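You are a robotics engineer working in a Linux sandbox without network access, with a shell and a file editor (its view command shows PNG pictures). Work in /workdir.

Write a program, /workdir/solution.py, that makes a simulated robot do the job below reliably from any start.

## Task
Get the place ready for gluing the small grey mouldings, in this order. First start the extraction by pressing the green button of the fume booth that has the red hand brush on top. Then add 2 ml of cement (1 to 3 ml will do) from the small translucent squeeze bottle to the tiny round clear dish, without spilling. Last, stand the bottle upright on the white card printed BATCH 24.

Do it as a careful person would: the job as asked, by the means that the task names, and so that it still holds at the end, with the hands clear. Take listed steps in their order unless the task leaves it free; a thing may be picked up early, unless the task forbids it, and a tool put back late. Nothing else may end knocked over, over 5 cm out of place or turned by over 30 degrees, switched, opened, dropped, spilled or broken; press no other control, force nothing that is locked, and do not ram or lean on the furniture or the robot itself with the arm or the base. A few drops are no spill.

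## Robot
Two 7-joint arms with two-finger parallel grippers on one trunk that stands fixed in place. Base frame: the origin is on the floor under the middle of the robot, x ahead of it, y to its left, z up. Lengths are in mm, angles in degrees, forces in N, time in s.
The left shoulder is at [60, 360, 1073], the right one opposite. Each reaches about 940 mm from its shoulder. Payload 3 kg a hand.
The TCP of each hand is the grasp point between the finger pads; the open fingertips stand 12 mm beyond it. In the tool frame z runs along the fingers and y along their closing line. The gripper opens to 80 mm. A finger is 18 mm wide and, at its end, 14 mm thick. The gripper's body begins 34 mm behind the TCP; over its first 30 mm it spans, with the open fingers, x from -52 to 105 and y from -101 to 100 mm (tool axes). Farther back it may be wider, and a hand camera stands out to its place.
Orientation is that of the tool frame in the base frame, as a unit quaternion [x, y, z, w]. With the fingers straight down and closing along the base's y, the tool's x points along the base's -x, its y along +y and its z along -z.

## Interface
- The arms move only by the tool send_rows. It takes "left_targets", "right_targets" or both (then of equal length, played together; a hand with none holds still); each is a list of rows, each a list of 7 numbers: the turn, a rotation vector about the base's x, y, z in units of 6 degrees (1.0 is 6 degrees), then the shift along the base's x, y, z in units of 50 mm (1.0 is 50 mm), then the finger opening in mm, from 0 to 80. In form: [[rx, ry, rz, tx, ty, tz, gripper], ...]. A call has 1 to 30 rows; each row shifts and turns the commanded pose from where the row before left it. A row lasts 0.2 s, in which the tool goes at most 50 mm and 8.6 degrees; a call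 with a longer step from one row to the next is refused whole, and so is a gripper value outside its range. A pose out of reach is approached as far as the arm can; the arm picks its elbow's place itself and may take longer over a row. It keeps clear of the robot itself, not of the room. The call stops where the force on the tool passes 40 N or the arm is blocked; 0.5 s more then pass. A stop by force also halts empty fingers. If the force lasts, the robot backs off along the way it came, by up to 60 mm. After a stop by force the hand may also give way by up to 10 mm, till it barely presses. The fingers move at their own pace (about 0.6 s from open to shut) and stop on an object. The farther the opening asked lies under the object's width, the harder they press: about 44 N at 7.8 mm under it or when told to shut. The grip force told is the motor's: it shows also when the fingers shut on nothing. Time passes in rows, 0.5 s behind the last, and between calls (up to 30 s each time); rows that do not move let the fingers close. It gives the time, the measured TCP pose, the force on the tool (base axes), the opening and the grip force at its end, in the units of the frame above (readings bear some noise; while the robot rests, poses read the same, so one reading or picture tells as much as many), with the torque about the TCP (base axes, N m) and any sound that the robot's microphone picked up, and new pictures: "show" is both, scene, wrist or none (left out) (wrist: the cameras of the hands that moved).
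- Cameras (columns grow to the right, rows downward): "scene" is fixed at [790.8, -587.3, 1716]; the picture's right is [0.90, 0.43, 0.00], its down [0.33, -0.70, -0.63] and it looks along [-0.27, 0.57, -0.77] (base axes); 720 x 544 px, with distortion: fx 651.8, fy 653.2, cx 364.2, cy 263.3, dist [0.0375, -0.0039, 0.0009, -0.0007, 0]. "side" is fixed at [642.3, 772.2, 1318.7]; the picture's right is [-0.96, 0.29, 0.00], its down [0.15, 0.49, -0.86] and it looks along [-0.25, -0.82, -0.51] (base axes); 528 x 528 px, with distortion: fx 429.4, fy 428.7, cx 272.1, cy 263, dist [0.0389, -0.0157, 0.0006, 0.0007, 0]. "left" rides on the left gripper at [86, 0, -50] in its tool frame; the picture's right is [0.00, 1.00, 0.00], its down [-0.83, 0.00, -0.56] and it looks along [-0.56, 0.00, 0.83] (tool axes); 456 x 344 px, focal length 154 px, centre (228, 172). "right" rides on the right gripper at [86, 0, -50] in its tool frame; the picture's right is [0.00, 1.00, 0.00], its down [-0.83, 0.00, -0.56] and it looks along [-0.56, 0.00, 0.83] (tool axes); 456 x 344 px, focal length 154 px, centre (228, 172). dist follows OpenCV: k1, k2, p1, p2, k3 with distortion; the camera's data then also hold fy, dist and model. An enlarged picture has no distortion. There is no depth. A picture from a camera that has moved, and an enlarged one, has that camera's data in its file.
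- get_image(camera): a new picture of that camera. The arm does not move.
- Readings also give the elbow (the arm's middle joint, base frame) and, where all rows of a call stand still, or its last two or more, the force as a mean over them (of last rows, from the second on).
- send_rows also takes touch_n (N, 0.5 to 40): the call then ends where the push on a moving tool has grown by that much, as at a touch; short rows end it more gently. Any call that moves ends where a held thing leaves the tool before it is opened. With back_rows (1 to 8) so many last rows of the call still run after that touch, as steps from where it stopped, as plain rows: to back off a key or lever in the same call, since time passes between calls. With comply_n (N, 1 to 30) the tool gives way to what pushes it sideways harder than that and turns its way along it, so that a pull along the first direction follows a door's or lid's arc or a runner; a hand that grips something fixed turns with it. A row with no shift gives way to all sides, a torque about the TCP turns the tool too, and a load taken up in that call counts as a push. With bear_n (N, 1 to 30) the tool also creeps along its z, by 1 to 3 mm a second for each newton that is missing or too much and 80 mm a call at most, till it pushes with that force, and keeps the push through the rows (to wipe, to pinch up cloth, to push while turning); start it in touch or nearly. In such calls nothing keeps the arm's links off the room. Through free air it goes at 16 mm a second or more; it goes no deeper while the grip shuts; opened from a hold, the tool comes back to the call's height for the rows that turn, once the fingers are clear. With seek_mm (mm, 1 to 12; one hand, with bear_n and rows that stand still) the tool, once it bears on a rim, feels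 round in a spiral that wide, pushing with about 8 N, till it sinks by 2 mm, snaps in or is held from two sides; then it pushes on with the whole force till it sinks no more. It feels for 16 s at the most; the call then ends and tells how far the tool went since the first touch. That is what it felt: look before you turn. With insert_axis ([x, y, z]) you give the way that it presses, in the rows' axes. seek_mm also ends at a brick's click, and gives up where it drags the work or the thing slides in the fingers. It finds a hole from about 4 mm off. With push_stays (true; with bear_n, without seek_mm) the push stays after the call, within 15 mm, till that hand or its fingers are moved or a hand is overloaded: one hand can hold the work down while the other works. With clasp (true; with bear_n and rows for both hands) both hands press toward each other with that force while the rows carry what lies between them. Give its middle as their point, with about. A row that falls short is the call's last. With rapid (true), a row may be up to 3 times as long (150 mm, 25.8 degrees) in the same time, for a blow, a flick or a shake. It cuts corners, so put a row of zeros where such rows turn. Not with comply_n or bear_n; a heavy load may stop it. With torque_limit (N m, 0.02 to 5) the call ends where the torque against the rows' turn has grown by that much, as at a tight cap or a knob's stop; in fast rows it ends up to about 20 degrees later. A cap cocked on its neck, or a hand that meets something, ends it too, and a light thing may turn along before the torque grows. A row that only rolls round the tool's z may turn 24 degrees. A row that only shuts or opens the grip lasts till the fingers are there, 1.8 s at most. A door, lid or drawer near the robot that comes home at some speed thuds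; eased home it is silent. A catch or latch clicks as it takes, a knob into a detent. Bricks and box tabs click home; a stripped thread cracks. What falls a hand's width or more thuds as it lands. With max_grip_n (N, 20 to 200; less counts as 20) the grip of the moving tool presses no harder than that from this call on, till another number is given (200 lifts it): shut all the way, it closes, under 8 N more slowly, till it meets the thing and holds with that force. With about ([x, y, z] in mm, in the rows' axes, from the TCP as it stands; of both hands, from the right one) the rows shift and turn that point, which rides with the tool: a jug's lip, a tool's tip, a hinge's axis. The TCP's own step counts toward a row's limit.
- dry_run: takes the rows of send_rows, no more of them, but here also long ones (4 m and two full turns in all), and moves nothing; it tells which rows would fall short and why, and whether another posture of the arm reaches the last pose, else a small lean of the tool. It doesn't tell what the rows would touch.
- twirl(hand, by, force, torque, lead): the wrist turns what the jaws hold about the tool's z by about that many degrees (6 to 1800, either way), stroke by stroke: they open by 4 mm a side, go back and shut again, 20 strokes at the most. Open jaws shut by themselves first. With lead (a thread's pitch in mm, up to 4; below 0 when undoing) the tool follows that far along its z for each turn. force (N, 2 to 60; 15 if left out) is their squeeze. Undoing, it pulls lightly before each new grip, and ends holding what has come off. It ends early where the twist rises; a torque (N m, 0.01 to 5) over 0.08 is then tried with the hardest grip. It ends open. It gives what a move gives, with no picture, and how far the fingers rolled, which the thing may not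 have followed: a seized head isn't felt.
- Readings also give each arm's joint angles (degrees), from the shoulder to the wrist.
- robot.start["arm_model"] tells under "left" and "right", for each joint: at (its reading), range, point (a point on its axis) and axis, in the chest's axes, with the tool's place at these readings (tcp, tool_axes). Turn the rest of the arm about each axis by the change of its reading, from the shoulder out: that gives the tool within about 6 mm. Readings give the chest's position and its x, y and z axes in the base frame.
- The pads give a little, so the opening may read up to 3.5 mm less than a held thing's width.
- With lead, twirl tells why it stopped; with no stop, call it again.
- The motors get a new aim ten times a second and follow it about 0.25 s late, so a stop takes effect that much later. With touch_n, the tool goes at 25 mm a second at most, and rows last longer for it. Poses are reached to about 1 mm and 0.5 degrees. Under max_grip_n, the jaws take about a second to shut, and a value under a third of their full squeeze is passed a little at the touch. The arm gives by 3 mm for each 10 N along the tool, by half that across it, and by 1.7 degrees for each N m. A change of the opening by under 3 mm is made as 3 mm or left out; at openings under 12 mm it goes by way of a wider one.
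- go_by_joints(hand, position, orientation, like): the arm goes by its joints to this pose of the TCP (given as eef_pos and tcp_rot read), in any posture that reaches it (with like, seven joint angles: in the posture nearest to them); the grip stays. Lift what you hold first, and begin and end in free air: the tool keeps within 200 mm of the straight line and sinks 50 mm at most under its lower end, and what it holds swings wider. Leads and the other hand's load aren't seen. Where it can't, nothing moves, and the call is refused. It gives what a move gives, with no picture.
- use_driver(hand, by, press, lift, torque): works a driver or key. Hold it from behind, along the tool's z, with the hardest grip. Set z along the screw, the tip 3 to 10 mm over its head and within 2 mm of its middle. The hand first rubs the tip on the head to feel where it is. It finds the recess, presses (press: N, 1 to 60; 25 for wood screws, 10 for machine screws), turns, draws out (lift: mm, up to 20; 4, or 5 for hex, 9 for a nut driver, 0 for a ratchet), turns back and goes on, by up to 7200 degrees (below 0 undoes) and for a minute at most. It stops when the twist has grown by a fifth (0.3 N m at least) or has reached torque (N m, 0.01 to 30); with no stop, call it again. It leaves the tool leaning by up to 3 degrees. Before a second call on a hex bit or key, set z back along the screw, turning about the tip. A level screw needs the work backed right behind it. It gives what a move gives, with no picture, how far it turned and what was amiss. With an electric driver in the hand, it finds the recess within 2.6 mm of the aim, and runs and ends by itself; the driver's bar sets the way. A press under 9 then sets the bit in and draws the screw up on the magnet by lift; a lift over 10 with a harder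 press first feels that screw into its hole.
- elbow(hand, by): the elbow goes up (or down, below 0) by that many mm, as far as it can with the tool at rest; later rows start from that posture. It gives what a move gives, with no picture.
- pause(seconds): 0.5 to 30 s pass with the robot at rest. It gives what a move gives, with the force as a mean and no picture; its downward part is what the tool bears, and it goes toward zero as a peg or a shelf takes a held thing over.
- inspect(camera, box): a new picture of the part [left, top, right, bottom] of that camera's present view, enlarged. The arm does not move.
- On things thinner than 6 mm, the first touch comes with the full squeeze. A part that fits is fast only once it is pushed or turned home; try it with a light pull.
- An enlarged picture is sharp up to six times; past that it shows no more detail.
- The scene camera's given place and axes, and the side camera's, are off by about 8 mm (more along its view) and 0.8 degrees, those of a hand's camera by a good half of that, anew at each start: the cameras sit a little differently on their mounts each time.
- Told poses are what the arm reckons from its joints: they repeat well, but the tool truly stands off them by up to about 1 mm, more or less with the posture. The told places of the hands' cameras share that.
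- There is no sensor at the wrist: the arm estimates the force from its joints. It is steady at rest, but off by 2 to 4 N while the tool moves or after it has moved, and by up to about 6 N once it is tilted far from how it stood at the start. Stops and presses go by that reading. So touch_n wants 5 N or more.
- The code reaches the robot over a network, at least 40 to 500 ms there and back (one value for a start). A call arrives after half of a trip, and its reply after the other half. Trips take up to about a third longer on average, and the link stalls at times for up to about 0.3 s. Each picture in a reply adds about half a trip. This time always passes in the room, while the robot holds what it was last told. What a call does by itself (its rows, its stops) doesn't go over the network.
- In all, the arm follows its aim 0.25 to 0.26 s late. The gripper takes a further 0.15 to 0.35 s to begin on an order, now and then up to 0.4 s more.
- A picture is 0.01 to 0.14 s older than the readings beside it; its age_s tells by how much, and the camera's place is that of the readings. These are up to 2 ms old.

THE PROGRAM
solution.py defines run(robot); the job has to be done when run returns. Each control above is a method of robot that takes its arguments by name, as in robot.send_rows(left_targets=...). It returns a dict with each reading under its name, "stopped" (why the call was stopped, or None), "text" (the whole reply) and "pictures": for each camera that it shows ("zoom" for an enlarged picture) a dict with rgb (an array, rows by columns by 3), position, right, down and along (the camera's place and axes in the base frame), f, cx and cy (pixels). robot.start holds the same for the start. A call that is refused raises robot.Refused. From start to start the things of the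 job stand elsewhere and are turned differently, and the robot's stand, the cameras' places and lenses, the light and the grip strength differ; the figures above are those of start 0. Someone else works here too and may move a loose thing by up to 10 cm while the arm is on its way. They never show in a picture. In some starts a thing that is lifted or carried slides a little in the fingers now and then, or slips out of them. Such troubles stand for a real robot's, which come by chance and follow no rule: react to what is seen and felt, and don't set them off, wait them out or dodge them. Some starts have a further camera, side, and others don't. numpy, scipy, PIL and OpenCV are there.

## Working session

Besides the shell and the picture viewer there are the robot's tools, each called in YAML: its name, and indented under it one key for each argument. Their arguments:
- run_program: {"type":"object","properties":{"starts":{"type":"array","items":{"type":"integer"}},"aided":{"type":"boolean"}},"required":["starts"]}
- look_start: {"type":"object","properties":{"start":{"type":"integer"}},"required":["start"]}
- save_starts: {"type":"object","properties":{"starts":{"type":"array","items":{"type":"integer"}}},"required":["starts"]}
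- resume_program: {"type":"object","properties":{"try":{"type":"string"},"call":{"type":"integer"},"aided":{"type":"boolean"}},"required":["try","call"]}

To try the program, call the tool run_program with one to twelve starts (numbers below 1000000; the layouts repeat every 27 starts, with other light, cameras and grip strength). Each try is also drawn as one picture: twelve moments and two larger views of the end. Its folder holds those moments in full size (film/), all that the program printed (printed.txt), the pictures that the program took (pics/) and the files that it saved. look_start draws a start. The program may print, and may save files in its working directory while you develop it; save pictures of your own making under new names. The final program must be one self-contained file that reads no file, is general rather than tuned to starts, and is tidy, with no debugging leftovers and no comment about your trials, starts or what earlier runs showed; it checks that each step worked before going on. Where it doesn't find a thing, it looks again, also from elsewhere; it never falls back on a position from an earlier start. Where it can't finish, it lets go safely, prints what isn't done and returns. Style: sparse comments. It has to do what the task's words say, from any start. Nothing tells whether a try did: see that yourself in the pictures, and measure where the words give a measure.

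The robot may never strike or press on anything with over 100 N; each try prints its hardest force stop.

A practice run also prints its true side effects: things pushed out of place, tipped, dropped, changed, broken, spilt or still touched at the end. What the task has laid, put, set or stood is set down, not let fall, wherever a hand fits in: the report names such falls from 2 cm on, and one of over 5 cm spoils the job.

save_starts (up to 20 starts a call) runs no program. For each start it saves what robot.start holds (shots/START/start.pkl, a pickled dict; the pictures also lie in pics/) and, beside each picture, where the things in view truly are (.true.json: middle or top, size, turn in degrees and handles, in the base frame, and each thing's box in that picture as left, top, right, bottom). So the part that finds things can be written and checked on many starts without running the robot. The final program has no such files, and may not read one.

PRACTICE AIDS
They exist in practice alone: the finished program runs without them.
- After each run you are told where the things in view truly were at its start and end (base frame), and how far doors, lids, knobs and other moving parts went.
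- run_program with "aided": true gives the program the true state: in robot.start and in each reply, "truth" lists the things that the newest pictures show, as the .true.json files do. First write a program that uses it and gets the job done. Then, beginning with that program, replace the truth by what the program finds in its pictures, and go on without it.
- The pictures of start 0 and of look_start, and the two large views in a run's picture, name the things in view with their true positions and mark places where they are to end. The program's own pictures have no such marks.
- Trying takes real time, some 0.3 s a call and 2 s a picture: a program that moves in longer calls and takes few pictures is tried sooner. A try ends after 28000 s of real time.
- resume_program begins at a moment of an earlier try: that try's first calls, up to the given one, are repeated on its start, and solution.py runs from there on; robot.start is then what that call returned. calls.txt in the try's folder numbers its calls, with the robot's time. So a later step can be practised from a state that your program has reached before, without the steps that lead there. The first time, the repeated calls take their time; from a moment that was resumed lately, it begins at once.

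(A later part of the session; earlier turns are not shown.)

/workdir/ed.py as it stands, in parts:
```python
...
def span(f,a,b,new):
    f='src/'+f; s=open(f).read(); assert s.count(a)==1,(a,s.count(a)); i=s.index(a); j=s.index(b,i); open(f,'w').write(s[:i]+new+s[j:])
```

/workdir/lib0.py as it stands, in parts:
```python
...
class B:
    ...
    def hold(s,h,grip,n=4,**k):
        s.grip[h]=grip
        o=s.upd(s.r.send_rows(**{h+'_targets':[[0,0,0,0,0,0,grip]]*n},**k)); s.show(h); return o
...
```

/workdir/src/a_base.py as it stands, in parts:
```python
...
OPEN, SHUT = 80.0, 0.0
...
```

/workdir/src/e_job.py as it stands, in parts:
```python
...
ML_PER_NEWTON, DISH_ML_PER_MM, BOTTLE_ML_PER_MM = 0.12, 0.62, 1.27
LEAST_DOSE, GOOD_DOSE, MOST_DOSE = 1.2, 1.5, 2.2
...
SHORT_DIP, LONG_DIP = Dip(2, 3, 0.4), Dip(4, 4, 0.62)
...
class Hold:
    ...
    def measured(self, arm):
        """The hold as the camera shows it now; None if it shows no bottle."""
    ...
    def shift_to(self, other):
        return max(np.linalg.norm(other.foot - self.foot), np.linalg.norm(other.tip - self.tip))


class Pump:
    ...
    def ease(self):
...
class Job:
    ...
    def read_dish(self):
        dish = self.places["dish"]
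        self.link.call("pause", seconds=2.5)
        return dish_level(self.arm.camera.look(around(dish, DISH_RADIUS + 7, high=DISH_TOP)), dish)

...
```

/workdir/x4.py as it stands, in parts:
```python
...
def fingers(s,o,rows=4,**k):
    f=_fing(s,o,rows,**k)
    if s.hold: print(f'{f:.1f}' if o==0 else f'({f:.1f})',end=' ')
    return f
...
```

```bash
cd /workdir && sed -n 1,300p src/e_job.py
```

```text
GRIPS = ((66.0, 38.0), (63.0, 41.0))  # the hand's pitch, and the TCP's height on the bottle
CARRY, FIRM = 20.0, 20.0  # the foot's height on the way; the grip's force
LOOK_TILT, DRY_TILT, READY_TILT, WET_TILT = 38.0, 80.0, 95.5, 101.5  # cement comes from about 99 degrees on
POUR_SHORT = 11.0  # the nozzle stays so far short of the dish's middle, as the jet carries on
ML_PER_NEWTON, DISH_ML_PER_MM, BOTTLE_ML_PER_MM = 0.12, 0.62, 1.27
LEAST_DOSE, GOOD_DOSE, MOST_DOSE = 1.2, 1.5, 2.2
# Rows with the nozzle down, before and during the squeeze, and the share of a stroke that comes out.
Dip = namedtuple("Dip", "before during share")
SHORT_DIP, LONG_DIP = Dip(2, 3, 0.4), Dip(4, 4, 0.62)
HEADINGS = np.arange(0.0, 360.0, 15.0)
STANCES = [(heading, tilt) for heading in HEADINGS for tilt in (0, 5, 10, 20)]
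STANCE_BONUS = [-1.5 * tilt for _, tilt in STANCES]


class Hold:
    """How the bottle sits in the hand: the pitch at which it is upright, and its foot in tool axes."""

    def __init__(self, pitch, foot, bias=None, readings=()):
        self.pitch, self.foot, self.bias, self.readings = pitch, foot, bias, readings
        self.axes = attitude(0.0, pitch)
        self.tip = foot + BOTTLE_TIP * self.axes[2]

    def pose(self, point, heading, tilt=0.0, along=0.0):
        """The hand's pose that has the bottle's axis, so far above its foot, at the point."""
        pitch = self.pitch - tilt
        return pose(point - attitude(heading, pitch) @ (self.foot + along * self.axes[2]), heading, pitch)

    def place(self, arm):
        return arm.read("eef_pos") + arm.tool @ self.foot

    def balls(self):
        ring = flat(np.arange(0.0, 360.0, 45.0))
        points = np.vstack([radius * ring + height * UP for height, radius in BOTTLE_RINGS])
        return np.c_[self.foot + points @ self.axes, np.zeros(len(points))]

    def measured(self, arm):
        """The hold as the camera shows it now; None if it shows no bottle."""
        tcp, tool = arm.read("eef_pos"), arm.tool
        view = arm.camera.look(tcp + 1.2 * self.balls()[:, :3] @ tool.T)
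        found = find_held(view.reframed(self.place(arm), tool @ self.axes.T, hide_hand=False))
        if found is None:
            return None
        tip, shoulder = (self.foot + (point - BENCH * UP) @ self.axes for point in found)
        seen = np.degrees(np.arctan2(tip[0] - shoulder[0], shoulder[2] - tip[2]))
        sight = (tip - arm.camera.offset) / np.linalg.norm(tip - arm.camera.offset)
        # The standing bottle shows the camera's bias; its readings count only once the tip has jumped.
        bias, readings = self.bias, self.readings
        if bias is None:
            bias = seen - self.pitch
        elif abs(np.cross(tip - self.tip, sight)[1]) > 0.45:
            readings = (seen - bias,)
        elif readings:
            readings += (seen - bias,)
        pitch = np.median(readings or self.pitch)
        return Hold(pitch, tip - BOTTLE_TIP * attitude(0.0, pitch)[2], bias, readings)

    def shift_to(self, other):
        return max(np.linalg.norm(other.foot - self.foot), np.linalg.norm(other.tip - self.tip))


class Pump:
    """Easing the grip lets air into the bottle, and shutting it drives cement out by the force's rise."""
    EASED, HIGHEST_EASED = 12.6, 14.5  # the gripper ignores a smaller stroke; a larger one overshoots the dish

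    def __init__(self, arm):
        self.arm, self.stiffness, self.width = arm, 5.5, float(arm.read("opening"))

    def ease(self):
        for tolerance in (1.9, 1.9, 2.2, 2.6, 3.0, 3.5):
            eased = self.arm.fingers(self.width - self.EASED / self.stiffness, 5)
            if self.EASED - tolerance < eased < self.HIGHEST_EASED:
                return eased
            self.stiffness *= np.clip(eased / self.EASED, 0.6, 1.5) ** 0.75
            self.arm.fingers(SHUT, 6)
        raise Slid("the grip could not be eased")


def grasp_route(point, heading, pitch, height):
    grip = point + height * UP
    return [pose(grip - back * flat(heading) + up * UP, heading, pitch) for back, up in ((100, 40), (36, 22), (0, 0))]


def over_dish(hold, dish, heading, lift, tilt):
    """The nozzle over the dish; the farther the bottle is tilted, the closer it comes to the bench."""
    c, s = np.cos(np.radians(tilt)), np.sin(np.radians(tilt))
    height = max(r * s + (BOTTLE_TIP - h) * c for h, r in BOTTLE_RINGS) + 3.5 + 0.3 * max(READY_TILT + 3 - tilt, 0) + lift
    return hold.pose(dish - POUR_SHORT * flat(heading) + height * UP, heading, tilt, BOTTLE_TIP)


def pour_route(hold, dish, come, heading, lift, tilts=()):
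    """From upright before the dish, by a half tilt for a last look, to the nozzle over it."""
    return [hold.pose(dish - 85 * flat(come) + CARRY * UP, come),
            hold.pose(dish - 45 * flat(come) + 99 * UP, come, LOOK_TILT, BOTTLE_TIP),
            *(over_dish(hold, dish, heading, lift, tilt) for tilt in (LOOK_TILT, 55, 70, DRY_TILT, *tilts))]


def set_route(hold, point, heading, tilt):
    """From before the point to just over it; a bottle that leans a little rights itself."""
    foot = point + BOTTLE_RADIUS * np.sin(np.radians(tilt)) * UP
    return [hold.pose(foot - back * flat(heading) + up * UP, heading, tilt) for back, up in ((80, CARRY), (0, CARRY), (0, 5))]


def carry_leads(start, goal):
    """Ways with the bottle low over the bench: straight, swerving, or a little higher."""
    middle = (start + goal) / 2
    shifts = [np.zeros(3), 25 * UP] + [size * flat(a) for a in (0.0, 90.0, 180.0, 270.0) for size in (70, 150)]
    return [[middle + [*shift, 0, 0], goal] for shift in shifts]


class Job:
    def __init__(self, robot):
        self.link, self.obstacles = Link(robot), Obstacles()
        self.arms = [Arm(self.link, side, self.obstacles) for side in ("right", "left")]
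        cells, shoulder = self.obstacles.cells, self.arms[1].shoulder
        self.obstacles.put("robot", (cells[..., 0] < shoulder[0] + 100) & (np.abs(cells[..., 1]) < shoulder[1] + 100), 390)
        self.obstacles.put("unseen", np.ones(Obstacles.SHAPE, bool), 90)
        self.arm, self.places = self.arms[0], {}
        self.button = self.facing = self.pump = self.taken = self.came = self.view = None
        self.fill, self.tilt = None, WET_TILT
        self.clicked, self.given, self.pumped, self.gauged = False, 0.0, 0.0, True

    def rest(self, arm, turn=0.0, pitch=0.0):
        arm.reach([pose([400, np.copysign(470, arm.shoulder[1]), BENCH + 460], 180 + turn, pitch)])

    # The extraction

    def start_extraction(self):
        for arm in self.arms:
            self.calibrate(arm)
        self.find_booth()
        self.press_button()

    def calibrate(self, arm):
        for turn, pitch in ((0, -35), (30, -35), (-30, -25), (0, 0)):
            self.rest(arm, turn, pitch)
            if arm.camera.calibrate():
                return
        print(f"The {arm.side} hand's camera is used at its told place.")

    def booth_point(self, ahead, left, height=0.0):
        return on_bench(self.button + ahead * flat(self.facing) + left * flat(self.facing + 90), height)

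    def booth_cells(self):
        return [(self.obstacles.cells - self.button[:2]) @ flat(self.facing + a)[:2] for a in (0, 90)]

    def map_booth(self):
        ahead, left = self.booth_cells()
        plan = (ahead > BOOTH_FRONT) & (left > BOOTH_SPAN[0]) & (left < BOOTH_SPAN[1])
        mouth = (ahead < 150) & (left > BOOTH_MOUTH[0]) & (left < BOOTH_MOUTH[1])
        self.obstacles.put("booth", plan & ~mouth, BOOTH_TOP)
        self.obstacles.put("lintel", plan, BOOTH_TOP, BOOTH_LINTEL)
        self.obstacles.put("sill", plan, 24)

    def find_booth(self):
        right, left = self.arms
        for arm, turn in ((right, 0), (right, -55), (right, -25), (left, 0), (left, 55), (right, 30), (right, -85)):
            self.rest(arm, turn, -35)
            view = arm.camera.look()
            for self.button in find_buttons(view):
                self.facing = room_heading([view], bearing(self.button))
                if self.sight_button(arm, 60) and self.brush_on_top(arm):
                    return self.map_booth()
        raise Failure("no booth with a green button and a red brush on top was found")

    def sight_button(self, arm, reach):
        view = arm.camera.look([self.button + (STOP_ABOVE + reach) * UP, self.button - reach * UP])
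        for point in find_buttons(view):
            if gap(point, self.button) < 2 * reach:
                self.button = point - BUTTON_DEPTH * flat(self.facing)
                return True
        return False

    def brush_on_top(self, arm):
        step = 2.0
        top = level_grid(self.booth_point(340, np.mean(BOOTH_SPAN)), 300, step, BOOTH_TOP + 50)
        colours, _ = arm.camera.look(top[::50, ::50].reshape(-1, 3)).sample(top)
        return tints(colours)["red"].sum() * step ** 2 > 1500

    def press_button(self):
        self.arm = arm = min(self.arms, key=lambda a: gap(a.shoulder, self.button))
        inward, fingertip = flat(self.facing), np.array([6.0, 0.0, 12.0])

        def stroke(heading, pitch):
            touch = self.button - attitude(heading, pitch) @ fingertip
            return [pose(touch + shift, heading, pitch) for shift in (30 * UP - 95 * inward, -22 * inward, 4 * inward)]

        def press(force):
            options = [(turn, pitch) for turn in (0, -10, 10, -20, 20) for pitch in (75, 69)]
            bonus = [-abs(turn) / 5 - (75 - pitch) / 3 for turn, pitch in options]
            _, way, _ = arm.choose([stroke(self.facing + turn, pitch) for turn, pitch in options], bonus, skip=("booth", "lintel"))
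            arm.go(way)
            if not self.sight_button(arm, 40):
                return self.find_booth()
            self.map_booth()
            back, near, home = stroke(*way[-1, 3:])
            arm.go([near], step=25)
            reply = arm.go([home + [*(12 * inward), 0, 0]], step=2, touch_n=force)
            self.clicked = "click" in str(reply.get("heard"))
            arm.go([near, back], step=25)

        for force in (12, 16, 20, 20):
            arm.fingers(SHUT)
            with suppress(Stopped):
                press(force)
            if self.clicked:
                arm.opening = OPEN
                return self.rest(arm)
        raise Failure("the green button did not click")

    # Finding the things on the bench

    def survey(self, stations):
        """Views down on the bench from places before the booth, given as (ahead, left)."""
        arm, views = self.arm, []
        options = [(turn, pitch) for turn in (0, -20, 20, -50, 50) for pitch in (17, 5)]
        for station in stations:
            target = self.booth_point(*station)
            try:
                arm.reach([arm.camera.stance(target, 450, self.facing + 180 + turn, pitch) for turn, pitch in options],
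                          bonus=[-abs(turn) / 5 - (17 - pitch) / 3 for turn, pitch in options])
            except NoWay:
                continue
            views.append(arm.camera.panorama())
        return views

    def map_bench(self, views):
        def level(height):
            return np.dstack([self.obstacles.cells, np.full(Obstacles.SHAPE, BENCH + height)])

        ahead, left = self.booth_cells()
        known = (ahead > -80) & (left > BOOTH_MOUTH[0]) & (left < BOOTH_MOUTH[1])
        for name, tint, top in (("tray", "yellow", 28), ("bin", "blue", 85)):
            samples = [view.sample(level(top)) for view in views]
            self.obstacles.put(name, hulls(np.any([tints(c)[tint] & seen for c, seen in samples], 0), 60), top)
        known |= np.any([seen for _, seen in samples], 0)
        self.obstacles.put("unseen", ~ndimage.binary_dilation(known, iterations=8), 90)
        self.obstacles.put("clutter", np.any([clutter(view, level(6)) for view in views], 0), 12)

    def guesses(self, name, views):
        """The likeliest places for the thing in the views, the best first."""
        kind, middle, reach = KINDS[name], self.booth_point(*BENCH_MIDDLE), 420
        grid = level_grid(middle, reach, kind.coarse)
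        scores = np.array([kind.scorer(view, middle, reach, kind.coarse) for view in views])
        scores = (scores.max(0) + scores.sum(0) / np.maximum(sum(view.sample(grid)[1] for view in views), 1)) / 2
        scores[self.obstacles.distance(grid, ("tray", "bin", "sill", "bottle")) == 0] = 0
        for _ in range(kind.guesses):
            guess = grid[np.unravel_index(np.argmax(scores), scores.shape)]
            scores[np.linalg.norm(grid - guess, axis=-1) < kind.radius + 10] = 0
            yield guess

    def search(self, name, views=None):
        """Find the thing anywhere on the bench: from high up, then close over each likely place."""
        arm, kind = self.arm, KINDS[name]
        self.forget(name)
        options = [(heading, pitch) for heading in HEADINGS[::2] for pitch in (30, 12)]
        for stations in STATIONS:
            views = views or self.survey(stations)
            for guess in self.guesses(name, views) if views else ():
                try:
                    arm.reach([arm.camera.stance(guess, 200 + kind.top, *option) for option in options])
                except NoWay:
                    continue
                if self.sight(name, guess):
                    return
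            views = None
        raise Failure(f"the {name} was not found")

    def sight(self, name, near):
        """Look for the thing near a point, from where the hand is, and note its place."""
        kind = KINDS[name]
        on_card = name == "bottle" and gap(near, self.places.get("card", (np.inf, 0))) < CARD_SIZE[1] / 2 + 15
        base = CARD_TOP * on_card
        view = self.arm.camera.look(around(near, kind.radius + 18, base, base + kind.top))
        self.view = view.reframed(on_bench([0, 0], base), np.eye(3))
        score, place = best_place(kind.scorer, self.view, near, kind.radius + 45, kind.fine)
        if score > kind.least:
            self.note(name, place + base * UP)
        return score > kind.least

    def note(self, name, place):
        self.places[name] = place
        self.obstacles.layers.pop("lost " + name, None)
        if name != "dish":
            self.obstacles.erase("clutter", self.obstacles.disc(place, BOTTLE_RADIUS + 9))
        self.obstacles.put(name, self.obstacles.disc(place, KINDS[name].radius + 2) & (name != "card"), KINDS[name].top + 1)

    def forget(self, name):
        """Rise clear of whatever stands on the bench, as the thing may be anywhere."""
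        here = self.arm.pose
        self.obstacles.layers.pop(name, None)
        if here[2] < BENCH + 150:
            goals = [pose(on_bench(here, 150) - back * flat(self.facing), *here[3:]) for back in (0, 50, 100)]
            self.arm.reach(goals, bonus=[0, -5, -10], leads=straight)
        self.obstacles.put("lost " + name, np.ones(Obstacles.SHAPE, bool), KINDS[name].top + 3)

    def still_there(self, name, tolerance):
        """Whether the thing is seen where it was; if not, its new place is found."""
        expected = self.places[name]
```

```bash
cd /workdir && sed -n 300,570p src/e_job.py; cat build.py dev.py x4.py
```

```text
        expected = self.places[name]
        if not self.sight(name, expected):
            self.search(name)
            return False
        return gap(self.places[name], expected) <= tolerance

    # Handling the bottle

    def with_bottle(self, action):
        """Take the bottle if need be and do the action; after a slide or a slip, take it anew and go on."""
        for _ in range(6):
            try:
                try:
                    if not self.arm.hold:
                        self.pick_up()
                    return action()
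                except Slid:
                    self.stand_aside()
            except Stopped:
                self.arm.fingers(SHUT if self.arm.hold else OPEN, 6)
            except Slipped:
                self.let_go()
                self.search("bottle")
        raise Failure("the bottle kept slipping, or the arm kept being stopped")

    def let_go(self):
        self.arm.hold = None
        self.arm.fingers(OPEN, 5)

    def check_hold(self, limit=7.0):
        """Note how the bottle sits in the hand, and see that it has not slid since it was taken."""
        arm = self.arm
        hold = arm.hold.measured(arm) or arm.hold.measured(arm)
        if hold is None:
            raise Slid("the bottle is not seen in the fingers")
        arm.hold = hold
        if self.taken.shift_to(hold) > limit or abs(arm.read("opening") - self.pump.width) > 2:
            raise Slid("the bottle moved in the fingers")

    def carry(self, way):
        """Follow the way in short legs, so that a bottle which has slid is not dragged far."""
        arm = self.arm
        path = arm.path(way, 20, 6)
        feet = np.vstack([arm.pose, path])
        feet = feet[:, :3] + attitude(feet[:, 3], feet[:, 4]) @ arm.hold.foot
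        travel = np.cumsum(np.linalg.norm(np.diff(feet, axis=0), axis=1))
        for leg in np.split(path, np.flatnonzero(np.diff(travel // 45)) + 1):
            arm.go(leg, step=25)
            self.check_hold()

    def pick_up(self):
        arm = self.arm
        grips = [(heading, *grip) for heading in HEADINGS for grip in GRIPS]
        bonus = [-8.0 * (grip[1:] != GRIPS[0]) for grip in grips]
        for _ in range(5):
            index, way, _ = arm.choose([grasp_route(self.places["bottle"], *grip) for grip in grips], bonus, skip=("bottle",))
            arm.go(way)
            if not self.still_there("bottle", 8):
                continue
            place = self.places["bottle"]
            if not self.given and not self.fill:
                self.fill = fill_level(self.view, place)
            route = grasp_route(place, way[-1, 3], *grips[index][1:])
            arm.go(route[1:], step=15)
            planned = Hold(arm.pose[4], (place - arm.read("eef_pos")) @ arm.tool)
            seen = planned.measured(arm)
            if seen is None or planned.shift_to(seen) > 7 or abs(seen.bias) > 4:
                arm.go(route[1::-1], step=15)
                continue
            arm.hold, self.taken, self.came = seen, seen, way[-1, 3]
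            self.obstacles.layers.pop("bottle")
            arm.fingers(SHUT, 8, max_grip_n=FIRM)
            self.pump = Pump(arm)
            arm.go([arm.pose + [0, 0, CARRY, 0, 0]], step=10)
            return self.check_hold()
        raise Failure("the bottle could not be picked up")

    def stand_aside(self):
        """Stand the bottle where it has come down, or on the nearest bare spot back toward its old place."""
        arm = self.arm
        if arm.read("opening") < 12:
            raise Slipped("the fingers are empty")
        foot, home = arm.hold.place(arm), self.places["bottle"]
        tilt = arm.hold.pitch - arm.pose[4]
        if foot[2] < BENCH + 10 and abs(tilt) < 18:
            return self.lower(on_bench(foot), arm.pose[3], tilt)
        spots = np.linspace(on_bench(foot), home, 8)
        bare = self.obstacles.distance(spots, ("clutter", "dish", "tray", "bin", "sill")) > BOTTLE_RADIUS + 10
        spot = next((spot for spot in spots[bare] if gap(spot, self.places["card"]) > 100), home)
        index, way, _ = arm.choose([set_route(arm.hold, spot, *option)[1:] for option in STANCES], STANCE_BONUS, carry_leads, ["clutter"])
        arm.go(way, step=25, turn=6)
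        self.lower(spot, way[-1, 3], STANCES[index][1])

    def lower(self, point, heading, tilt):
        """Set the bottle down by touch, draw back, and see where it stands."""
        arm = self.arm
        for force in (7, 10, 14):
            arm.go([set_route(arm.hold, point, heading, tilt)[-1] - [0, 0, 7, 0, 0]], step=2, touch_n=force)
            arm.hold = arm.hold.measured(arm) or arm.hold
            if arm.pose[2] < set_route(arm.hold, point, heading, tilt)[-1][2]:
                break
        self.let_go()
        self.note("bottle", point)
        first, *backs = (arm.pose + [*(up * UP - back * flat(heading)), 0, 0] for back, up in ((36, 22), (100, 40), (70, 70), (40, 110)))
        arm.go([first], step=15)
        with suppress(NoWay):
            arm.reach(backs, bonus=[0, -10, -20], leads=straight)
        if not self.sight("bottle", point):
            self.search("bottle")

    # The cement

    def add_cement(self):
        self.arm = min(self.arms, key=lambda a: gap(a.shoulder, self.booth_point(*BENCH_MIDDLE)))
        views = self.survey(STATIONS[0])
        if not views:
            raise Failure("the bench could not be looked over")
        self.facing = room_heading(views, self.facing)
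        self.map_booth()
        self.map_bench(views)
        for name in KINDS:
            self.search(name, views)
        for _ in range(4):
            self.with_bottle(self.pour)
            if not self.gauged:
                self.with_bottle(self.put_back)
                self.count_by_fill()
            if self.given >= LEAST_DOSE:
                return
            self.tilt += 1.5 * (self.given < self.pumped / 2)
        raise Failure(f"only about {self.given:.1f} ml were added")

    def put_back(self):
        """Stand the bottle where it was taken, if possible from the same side."""
        arm, home = self.arm, self.places["bottle"]
        bonus = np.add(STANCE_BONUS, [-abs(wrap(heading - self.came)) / 8 for heading, _ in STANCES])
        index, way, _ = arm.choose([set_route(arm.hold, home, *option)[1:] for option in STANCES], bonus, carry_leads)
        self.carry(way)
        self.lower(home, way[-1, 3], STANCES[index][1])

    def count_by_fill(self):
        """Where the dish didn't show what it got, weigh the count against what the standing bottle has lost."""
        self.link.call("pause", seconds=4)
        fill = self.fill and self.sight("bottle", self.places["bottle"]) and fill_level(self.view, self.places["bottle"])
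        if fill:
            self.given, self.gauged = (self.given + (self.fill - fill) * BOTTLE_ML_PER_MM) / 2, True

    def plan_pour(self):
        """The way to the dish, the poses over it and the nozzle's lift; in a tight spot, from a finer choice."""
        arm, tilts = self.arm, (90, READY_TILT, self.tilt + 0.5)
        for step, swings, lifts in ((15, (0, -35, 35), (0, 4, 8)), (5, (0, -35, 35, -70, 70), (2, 5, 8, 12))):
            options = [(heading + swing, heading, lift) for heading in range(0, 360, step) for swing in swings for lift in lifts]
            plans = [pour_route(arm.hold, self.places["dish"], *option, tilts) for option in options]
            try:
                index, way, rest = arm.choose(plans, [-abs(a - b) / 12 - 2 * lift for a, b, lift in options],
                                              carry_leads, opening=self.pump.width)
                return way, rest, options[index][2]
            except NoWay:
                self.check_hold(limit=2.5)
        raise NoWay("the bottle cannot be brought over the dish")

    def pour(self):
        arm = self.arm
        for _ in range(8):
            if self.given >= GOOD_DOSE:
                return
            hold = arm.hold
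            way, rest, lift = self.plan_pour()
            come, heading = way[-1, 3], rest[-1, 3]
            self.carry(way)
            arm.go(rest[:2], step=15, turn=5)
            self.check_hold()
            if hold.shift_to(arm.hold) > 4 or not self.still_there("dish", 6):
                continue
            route = pour_route(arm.hold, self.places["dish"], come, heading, lift)
            arm.go(route[2:], step=10, turn=4)
            finished = self.dose(heading, lift)
            arm.go(route[-2::-1], step=10, turn=5)
            if finished:
                return
            self.check_hold()
        raise Failure(f"only about {self.given:.1f} ml were added")

    def dose(self, heading, lift):
        """Dip till there is enough or the count is in doubt; False if the bottle moved in the fingers."""
        arm, planned, before, pumped = self.arm, self.arm.hold, self.given, self.pumped
        first, shown = self.gauged and self.read_dish(), before
        for _ in range(10):
            eased = self.pump.ease()
            seen = arm.hold.measured(arm)
            if seen is None or planned.shift_to(seen) > 3:
                arm.fingers(SHUT, 6)
                return False
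            arm.hold = seen
            dip = SHORT_DIP if first or self.given > LEAST_DOSE else LONG_DIP
            gain = dip.share * ML_PER_NEWTON * max(self.dip(heading, lift, dip) - eased, 0)
            self.pumped += gain
            level = first and self.read_dish()
            if level:
                shown = before + (level - first) * DISH_ML_PER_MM
                gain = shown - self.given
            self.given += gain
            self.gauged = bool(level) and shown - before > self.pumped - pumped - 1.2
            # A first thin film hides the level, and so does a dish that is brim full.
            doubt = first and not self.gauged and (level or shown > 0.9)
            if doubt or self.given >= (LEAST_DOSE if self.given + gain > MOST_DOSE else GOOD_DOSE):
                break
        return True

    def dip(self, heading, lift, dip):
        """Squeeze in one brief dip, since cement may run by itself while the nozzle points down."""
        arm, ready = self.arm, self.tilt - (WET_TILT - READY_TILT)
        down = [*np.linspace(DRY_TILT, ready, 6)[1:], ready, ready]
        tilts = [*down, *(self.tilt - 0.3 * (row % 2) for row in range(dip.before + dip.during)), *np.linspace(ready, DRY_TILT, 5)]
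        arm.follow(np.array([over_dish(arm.hold, self.places["dish"], heading, lift, tilt) for tilt in tilts]), shut_from=len(down) + dip.before)
        return float(arm.read("grip_force"))

    def read_dish(self):
        dish = self.places["dish"]
        self.link.call("pause", seconds=2.5)
        return dish_level(self.arm.camera.look(around(dish, DISH_RADIUS + 7, high=DISH_TOP)), dish)

    # The card

    def stand_bottle(self):
        for _ in range(3):
            self.with_bottle(self.set_on_card)
            if gap(self.places["bottle"], self.places["card"]) < 15:
                return self.rest(self.arm)
        raise Failure("the bottle did not stay on the middle of the card")

    def set_on_card(self):
        arm = self.arm
        for _ in range(5):
            plans = [set_route(arm.hold, self.places["card"] + CARD_TOP * UP, *option) for option in STANCES]
            index, way, _ = arm.choose(plans, STANCE_BONUS, carry_leads)
            hold = arm.hold
            self.carry(way)
            if hold.shift_to(arm.hold) < 4 and self.still_there("card", 8):
                stance = self.places["card"] + CARD_TOP * UP, way[-1, 3], STANCES[index][1]
                self.carry(set_route(arm.hold, *stance)[1:2])
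                return self.lower(*stance)
        raise Failure("the card did not stay in its place")

    def give_up(self):
        """Stand the bottle down if it is held, let go, and take the hand away."""
        for action in [self.stand_aside] * bool(self.arm.hold) + [self.let_go, partial(self.rest, self.arm)]:
            try:
                action()
            except Failure as failure:
                print(f"While clearing the hand: {failure}.")


def run(robot):
    job = Job(robot)
    steps = [("starting the extraction", job.start_extraction), ("adding the cement", job.add_cement),
             ("standing the bottle on the card", job.stand_bottle)]
    for index, (_, step) in enumerate(steps):
        try:
            step()
        except Failure as failure:
            print(f"Not done: {', '.join(name for name, _ in steps[index:])}; {failure}.")
            return job.give_up()
    print(f"Done: the extraction is on, about {job.given:.1f} ml were added, and the bottle stands on the card.")
import sys,glob
s=''.join(open(f).read() for f in sorted(glob.glob('src/*.py')))
for f in sys.argv[1:]: s+='\n\n'+open(f).read()
open('solution.py','w').write(s); compile(s,'solution.py','exec')


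import pickle as _pk
np.set_printoptions(precision=1, suppress=True, linewidth=200)
TRUTH = {}
_call = Link.call
def _note(reply):
    T = reply.get('truth') or []
    for t in (T['things'] if isinstance(T, dict) else T): TRUTH[t['name']] = t
def _call2(self, control, **a):
    r = _call(self, control, **a); _note(r); return r
Link.call = _call2
def thing(k):
    for n, t in TRUTH.items():
        if k in n: return t
_N = [0]
def keep(name, view, arm=None, **more):
    _N[0] += 1
    d = dict(rgb=view.rgb, position=view.position, axes=view.axes, f=view.f, centre=view.centre, truth={k: thing(k) for k in ('green start button of the left', 'bottle', 'dish', 'card')}, **more)
    if arm: d.update(tcp=arm.read('eef_pos'), tool=arm.tool, opening=float(arm.read('opening')), side=arm.side)
    _pk.dump(d, open(f'{_N[0]:02d}_{name}.pkl', 'wb'))
# logging wrappers round the real program (works aided or not)
LOG=[]
def _t(s): return f"{s.link.state['time']:.0f}"
_look=Camera.look
def look(s,points=None): s.last=v=_look(s,points); return v
Camera.look=look
_bp=best_place
def best_place(*a):
    r=_bp(*a); _bp.last=r; return r
_sight=Job.sight
def sight(s,name,near):
    ok=_sight(s,name,near); sc,p=_bp.last; t=thing(name); keep(name,s.arm.camera.last,s.arm,near=near,score=sc,place=p)
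    print(f"{_t(s)} {name[0]}{'' if ok else ' NO'} {sc:.2f}", f"e{gap(p,t['centre']):.1f}" if t else p[:2], f"d{gap(p,near):.0f}" if gap(p,near)>6 else '',end='| '); return ok
Job.sight=sight
_meas=Hold.measured
def measured(s,arm):
    h=_meas(s,arm); keep('hold',arm.camera.last,arm,hold=(s.pitch,s.foot))
    print('h NO|' if h is None else f"h{s.shift_to(h):.1f} p{h.pitch:.0f} {h.foot}|" if s.shift_to(h)>2.5 else f'j{h.pitch-s.pitch:+.1f} ' if len(h.readings)==1 else '.',end=''); return h
Hold.measured=measured
_surv=Job.survey
def survey(s,st):
    vs=_surv(s,st); [keep('survey',v,s.arm) for v in vs]; print('survey',end='| '); return vs
Job.survey=survey
_fing=Arm.fingers
def fingers(s,o,rows=4,**k):
    f=_fing(s,o,rows,**k)
    if s.hold: print(f'{f:.1f}' if o==0 else f'({f:.1f})',end=' ')
    return f
Arm.fingers=fingers
_sq=Job.dose
def dose(s,*t):
    print('\nDOSE h%.0f l%d'%t,end=' '); r=_sq(s,*t); print(f"given {s.given:.2f}/{s.pumped:.2f}",end='| '); return r
_dip=Job.dip
def dip(s,*a): f=_dip(s,*a); print(f'>{f:.1f}',end=' '); return f
Job.dip=dip
Job.dose=dose
_go=Arm.go
def go(s,route,step=40.,turn=7.,**k):
    st={a:b for a,b in s.link.state.items() if a!='pictures'}; p0=s.pose; q0=s.read('joint angles')
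    try: r=_go(s,route,step,turn,**k)
    except Failure as f:
        print('EXC',f,'from',p0,q0,'to',np.array(route)[-1],'at',s.pose,s.read('joint angles'),s.read('force'),s.read('opening'),end='| ')
        _pk.dump(dict(state=st,end={a:b for a,b in s.link.state.items() if a!='pictures'},route=route,start=s.link.robot.start,layers=s.obstacles.layers,places=JOB[0].places,side=s.side),open('exc%d.dat'%_N[0],'wb')); raise
    if step==2 and s.hold: print('touch' if r['stopped'] else 'notouch',f"{s.pose[2]-route[0][2]-2:.1f}",end='| ')
    return r
Arm.go=go
JOB=[]; _init=Job.__init__
def init(s,robot): _note(robot.start); _init(s,robot); JOB.append(s)
Job.__init__=init
_cal=Camera.calibrate
def calibrate(s):
    o=s.offset; ok=_cal(s)
    if not ok: print('CAL NO',end='| '); keep('pads',s.last,s.arm)
    return ok
Camera.calibrate=calibrate
_cl=dish_level
def dish_level(v,dish):
    l=_cl(v,dish); s=JOB[0]; keep('level',v,s.arm,place=dish,tilt=s.tilt); print('L',l and round(l,1),end='| '); return l
_ch=Arm.choose
def choose(s,*a,**k):
    try: return _ch(s,*a,**k)
    except NoWay:
        if s.hold: _pk.dump(dict(state={k:v for k,v in s.link.state.items() if k!='pictures'},start=s.link.robot.start,layers=s.obstacles.layers,hold=s.hold.__dict__,places=JOB[0].places),open('noway.dat','wb')); print('NOWAY',end='| ')
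        raise
Arm.choose=choose
_sa=Job.stand_aside
def stand_aside(s): print('ASIDE',end='| '); _sa(s)
Job.stand_aside=stand_aside
_fl=fill_level
def fill_level(v,p):
    f=_fl(v,p); print('FILL',f and round(f,2),end='| '); return f
_rest=Job.rest
def rest(s,arm,*a):
    if s.given>0 and s.fill and not arm.hold:
        g=s.given; s.count_by_fill(); print('byfill %.2f'%(2*s.given-g),end='| '); s.given=g
    _rest(s,arm,*a)
Job.rest=rest
```

```bash
cd /workdir && cp -r src src_v5 && cat ed.py && python - <<'EOF'
from ed import *
span('e_job.py','        first, shown = self.gauged and self.read_dish(), before','    def dip(self','''        first, shown, unseen = self.gauged and self.read_dish(), before, 0
        for _ in range(10):
            eased = self.pump.ease()
            seen = arm.hold.measured(arm)
            if seen is None or planned.shift_to(seen) > 3:
                arm.fingers(SHUT, 6)
                return False
            arm.hold = seen
            dip = SHORT_DIP if first or self.given > LEAST_DOSE else LONG_DIP
            gain = dip.share * ML_PER_NEWTON * max(self.dip(heading, lift, dip) - eased, 0)
            self.given, self.pumped, unseen = self.given + gain, self.pumped + gain, unseen + 1
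            level = first and self.read_dish()
            if level:
                self.given = before + (level - first) * DISH_ML_PER_MM
                gain, shown, unseen = (self.given - shown) / unseen, self.given, 0
            self.gauged = bool(level) and shown - before > self.pumped - pumped - 1.2
            # A first thin film hides the level, and so does a dish that is brim full.
            doubt = first and not self.gauged and (level or shown > 0.9)
            if doubt or self.given >= (LEAST_DOSE if self.given + gain > MOST_DOSE else GOOD_DOSE):
                break
        return True

''')
EOF
sed -n '/def dose/,/def read_dish/p' src/e_job.py
```

```text
def sub(f,a,b):
    f='src/'+f if not f.endswith('x4.py') else f
    s=open(f).read(); assert s.count(a)==1,(f,a,s.count(a)); open(f,'w').write(s.replace(a,b))
def span(f,a,b,new):
    f='src/'+f; s=open(f).read(); assert s.count(a)==1,(a,s.count(a)); i=s.index(a); j=s.index(b,i); open(f,'w').write(s[:i]+new+s[j:])
    def dose(self, heading, lift):
        """Dip till there is enough or the count is in doubt; False if the bottle moved in the fingers."""
        arm, planned, before, pumped = self.arm, self.arm.hold, self.given, self.pumped
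        first, shown, unseen = self.gauged and self.read_dish(), before, 0
        for _ in range(10):
            eased = self.pump.ease()
            seen = arm.hold.measured(arm)
            if seen is None or planned.shift_to(seen) > 3:
                arm.fingers(SHUT, 6)
                return False
            arm.hold = seen
            dip = SHORT_DIP if first or self.given > LEAST_DOSE else LONG_DIP
            gain = dip.share * ML_PER_NEWTON * max(self.dip(heading, lift, dip) - eased, 0)
            self.given, self.pumped, unseen = self.given + gain, self.pumped + gain, unseen + 1
            level = first and self.read_dish()
            if level:
                self.given = before + (level - first) * DISH_ML_PER_MM
                gain, shown, unseen = (self.given - shown) / unseen, self.given, 0
            self.gauged = bool(level) and shown - before > self.pumped - pumped - 1.2
            # A first thin film hides the level, and so does a dish that is brim full.
            doubt = first and not self.gauged and (level or shown > 0.9)
            if doubt or self.given >= (LEAST_DOSE if self.given + gain > MOST_DOSE else GOOD_DOSE):
                break
        return True

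    def dip(self, heading, lift, dip):
        """Squeeze in one brief dip, since cement may run by itself while the nozzle points down."""
        arm, ready = self.arm, self.tilt - (WET_TILT - READY_TILT)
        down = [*np.linspace(DRY_TILT, ready, 6)[1:], ready, ready]
        tilts = [*down, *(self.tilt - 0.3 * (row % 2) for row in range(dip.before + dip.during)), *np.linspace(ready, DRY_TILT, 5)]
        arm.follow(np.array([over_dish(arm.hold, self.places["dish"], heading, lift, tilt) for tilt in tilts]), shut_from=len(down) + dip.before)
        return float(arm.read("grip_force"))

    def read_dish(self):
```

```bash
cd /workdir && python build.py dev.py x4.py
```

```text
(no output)
```

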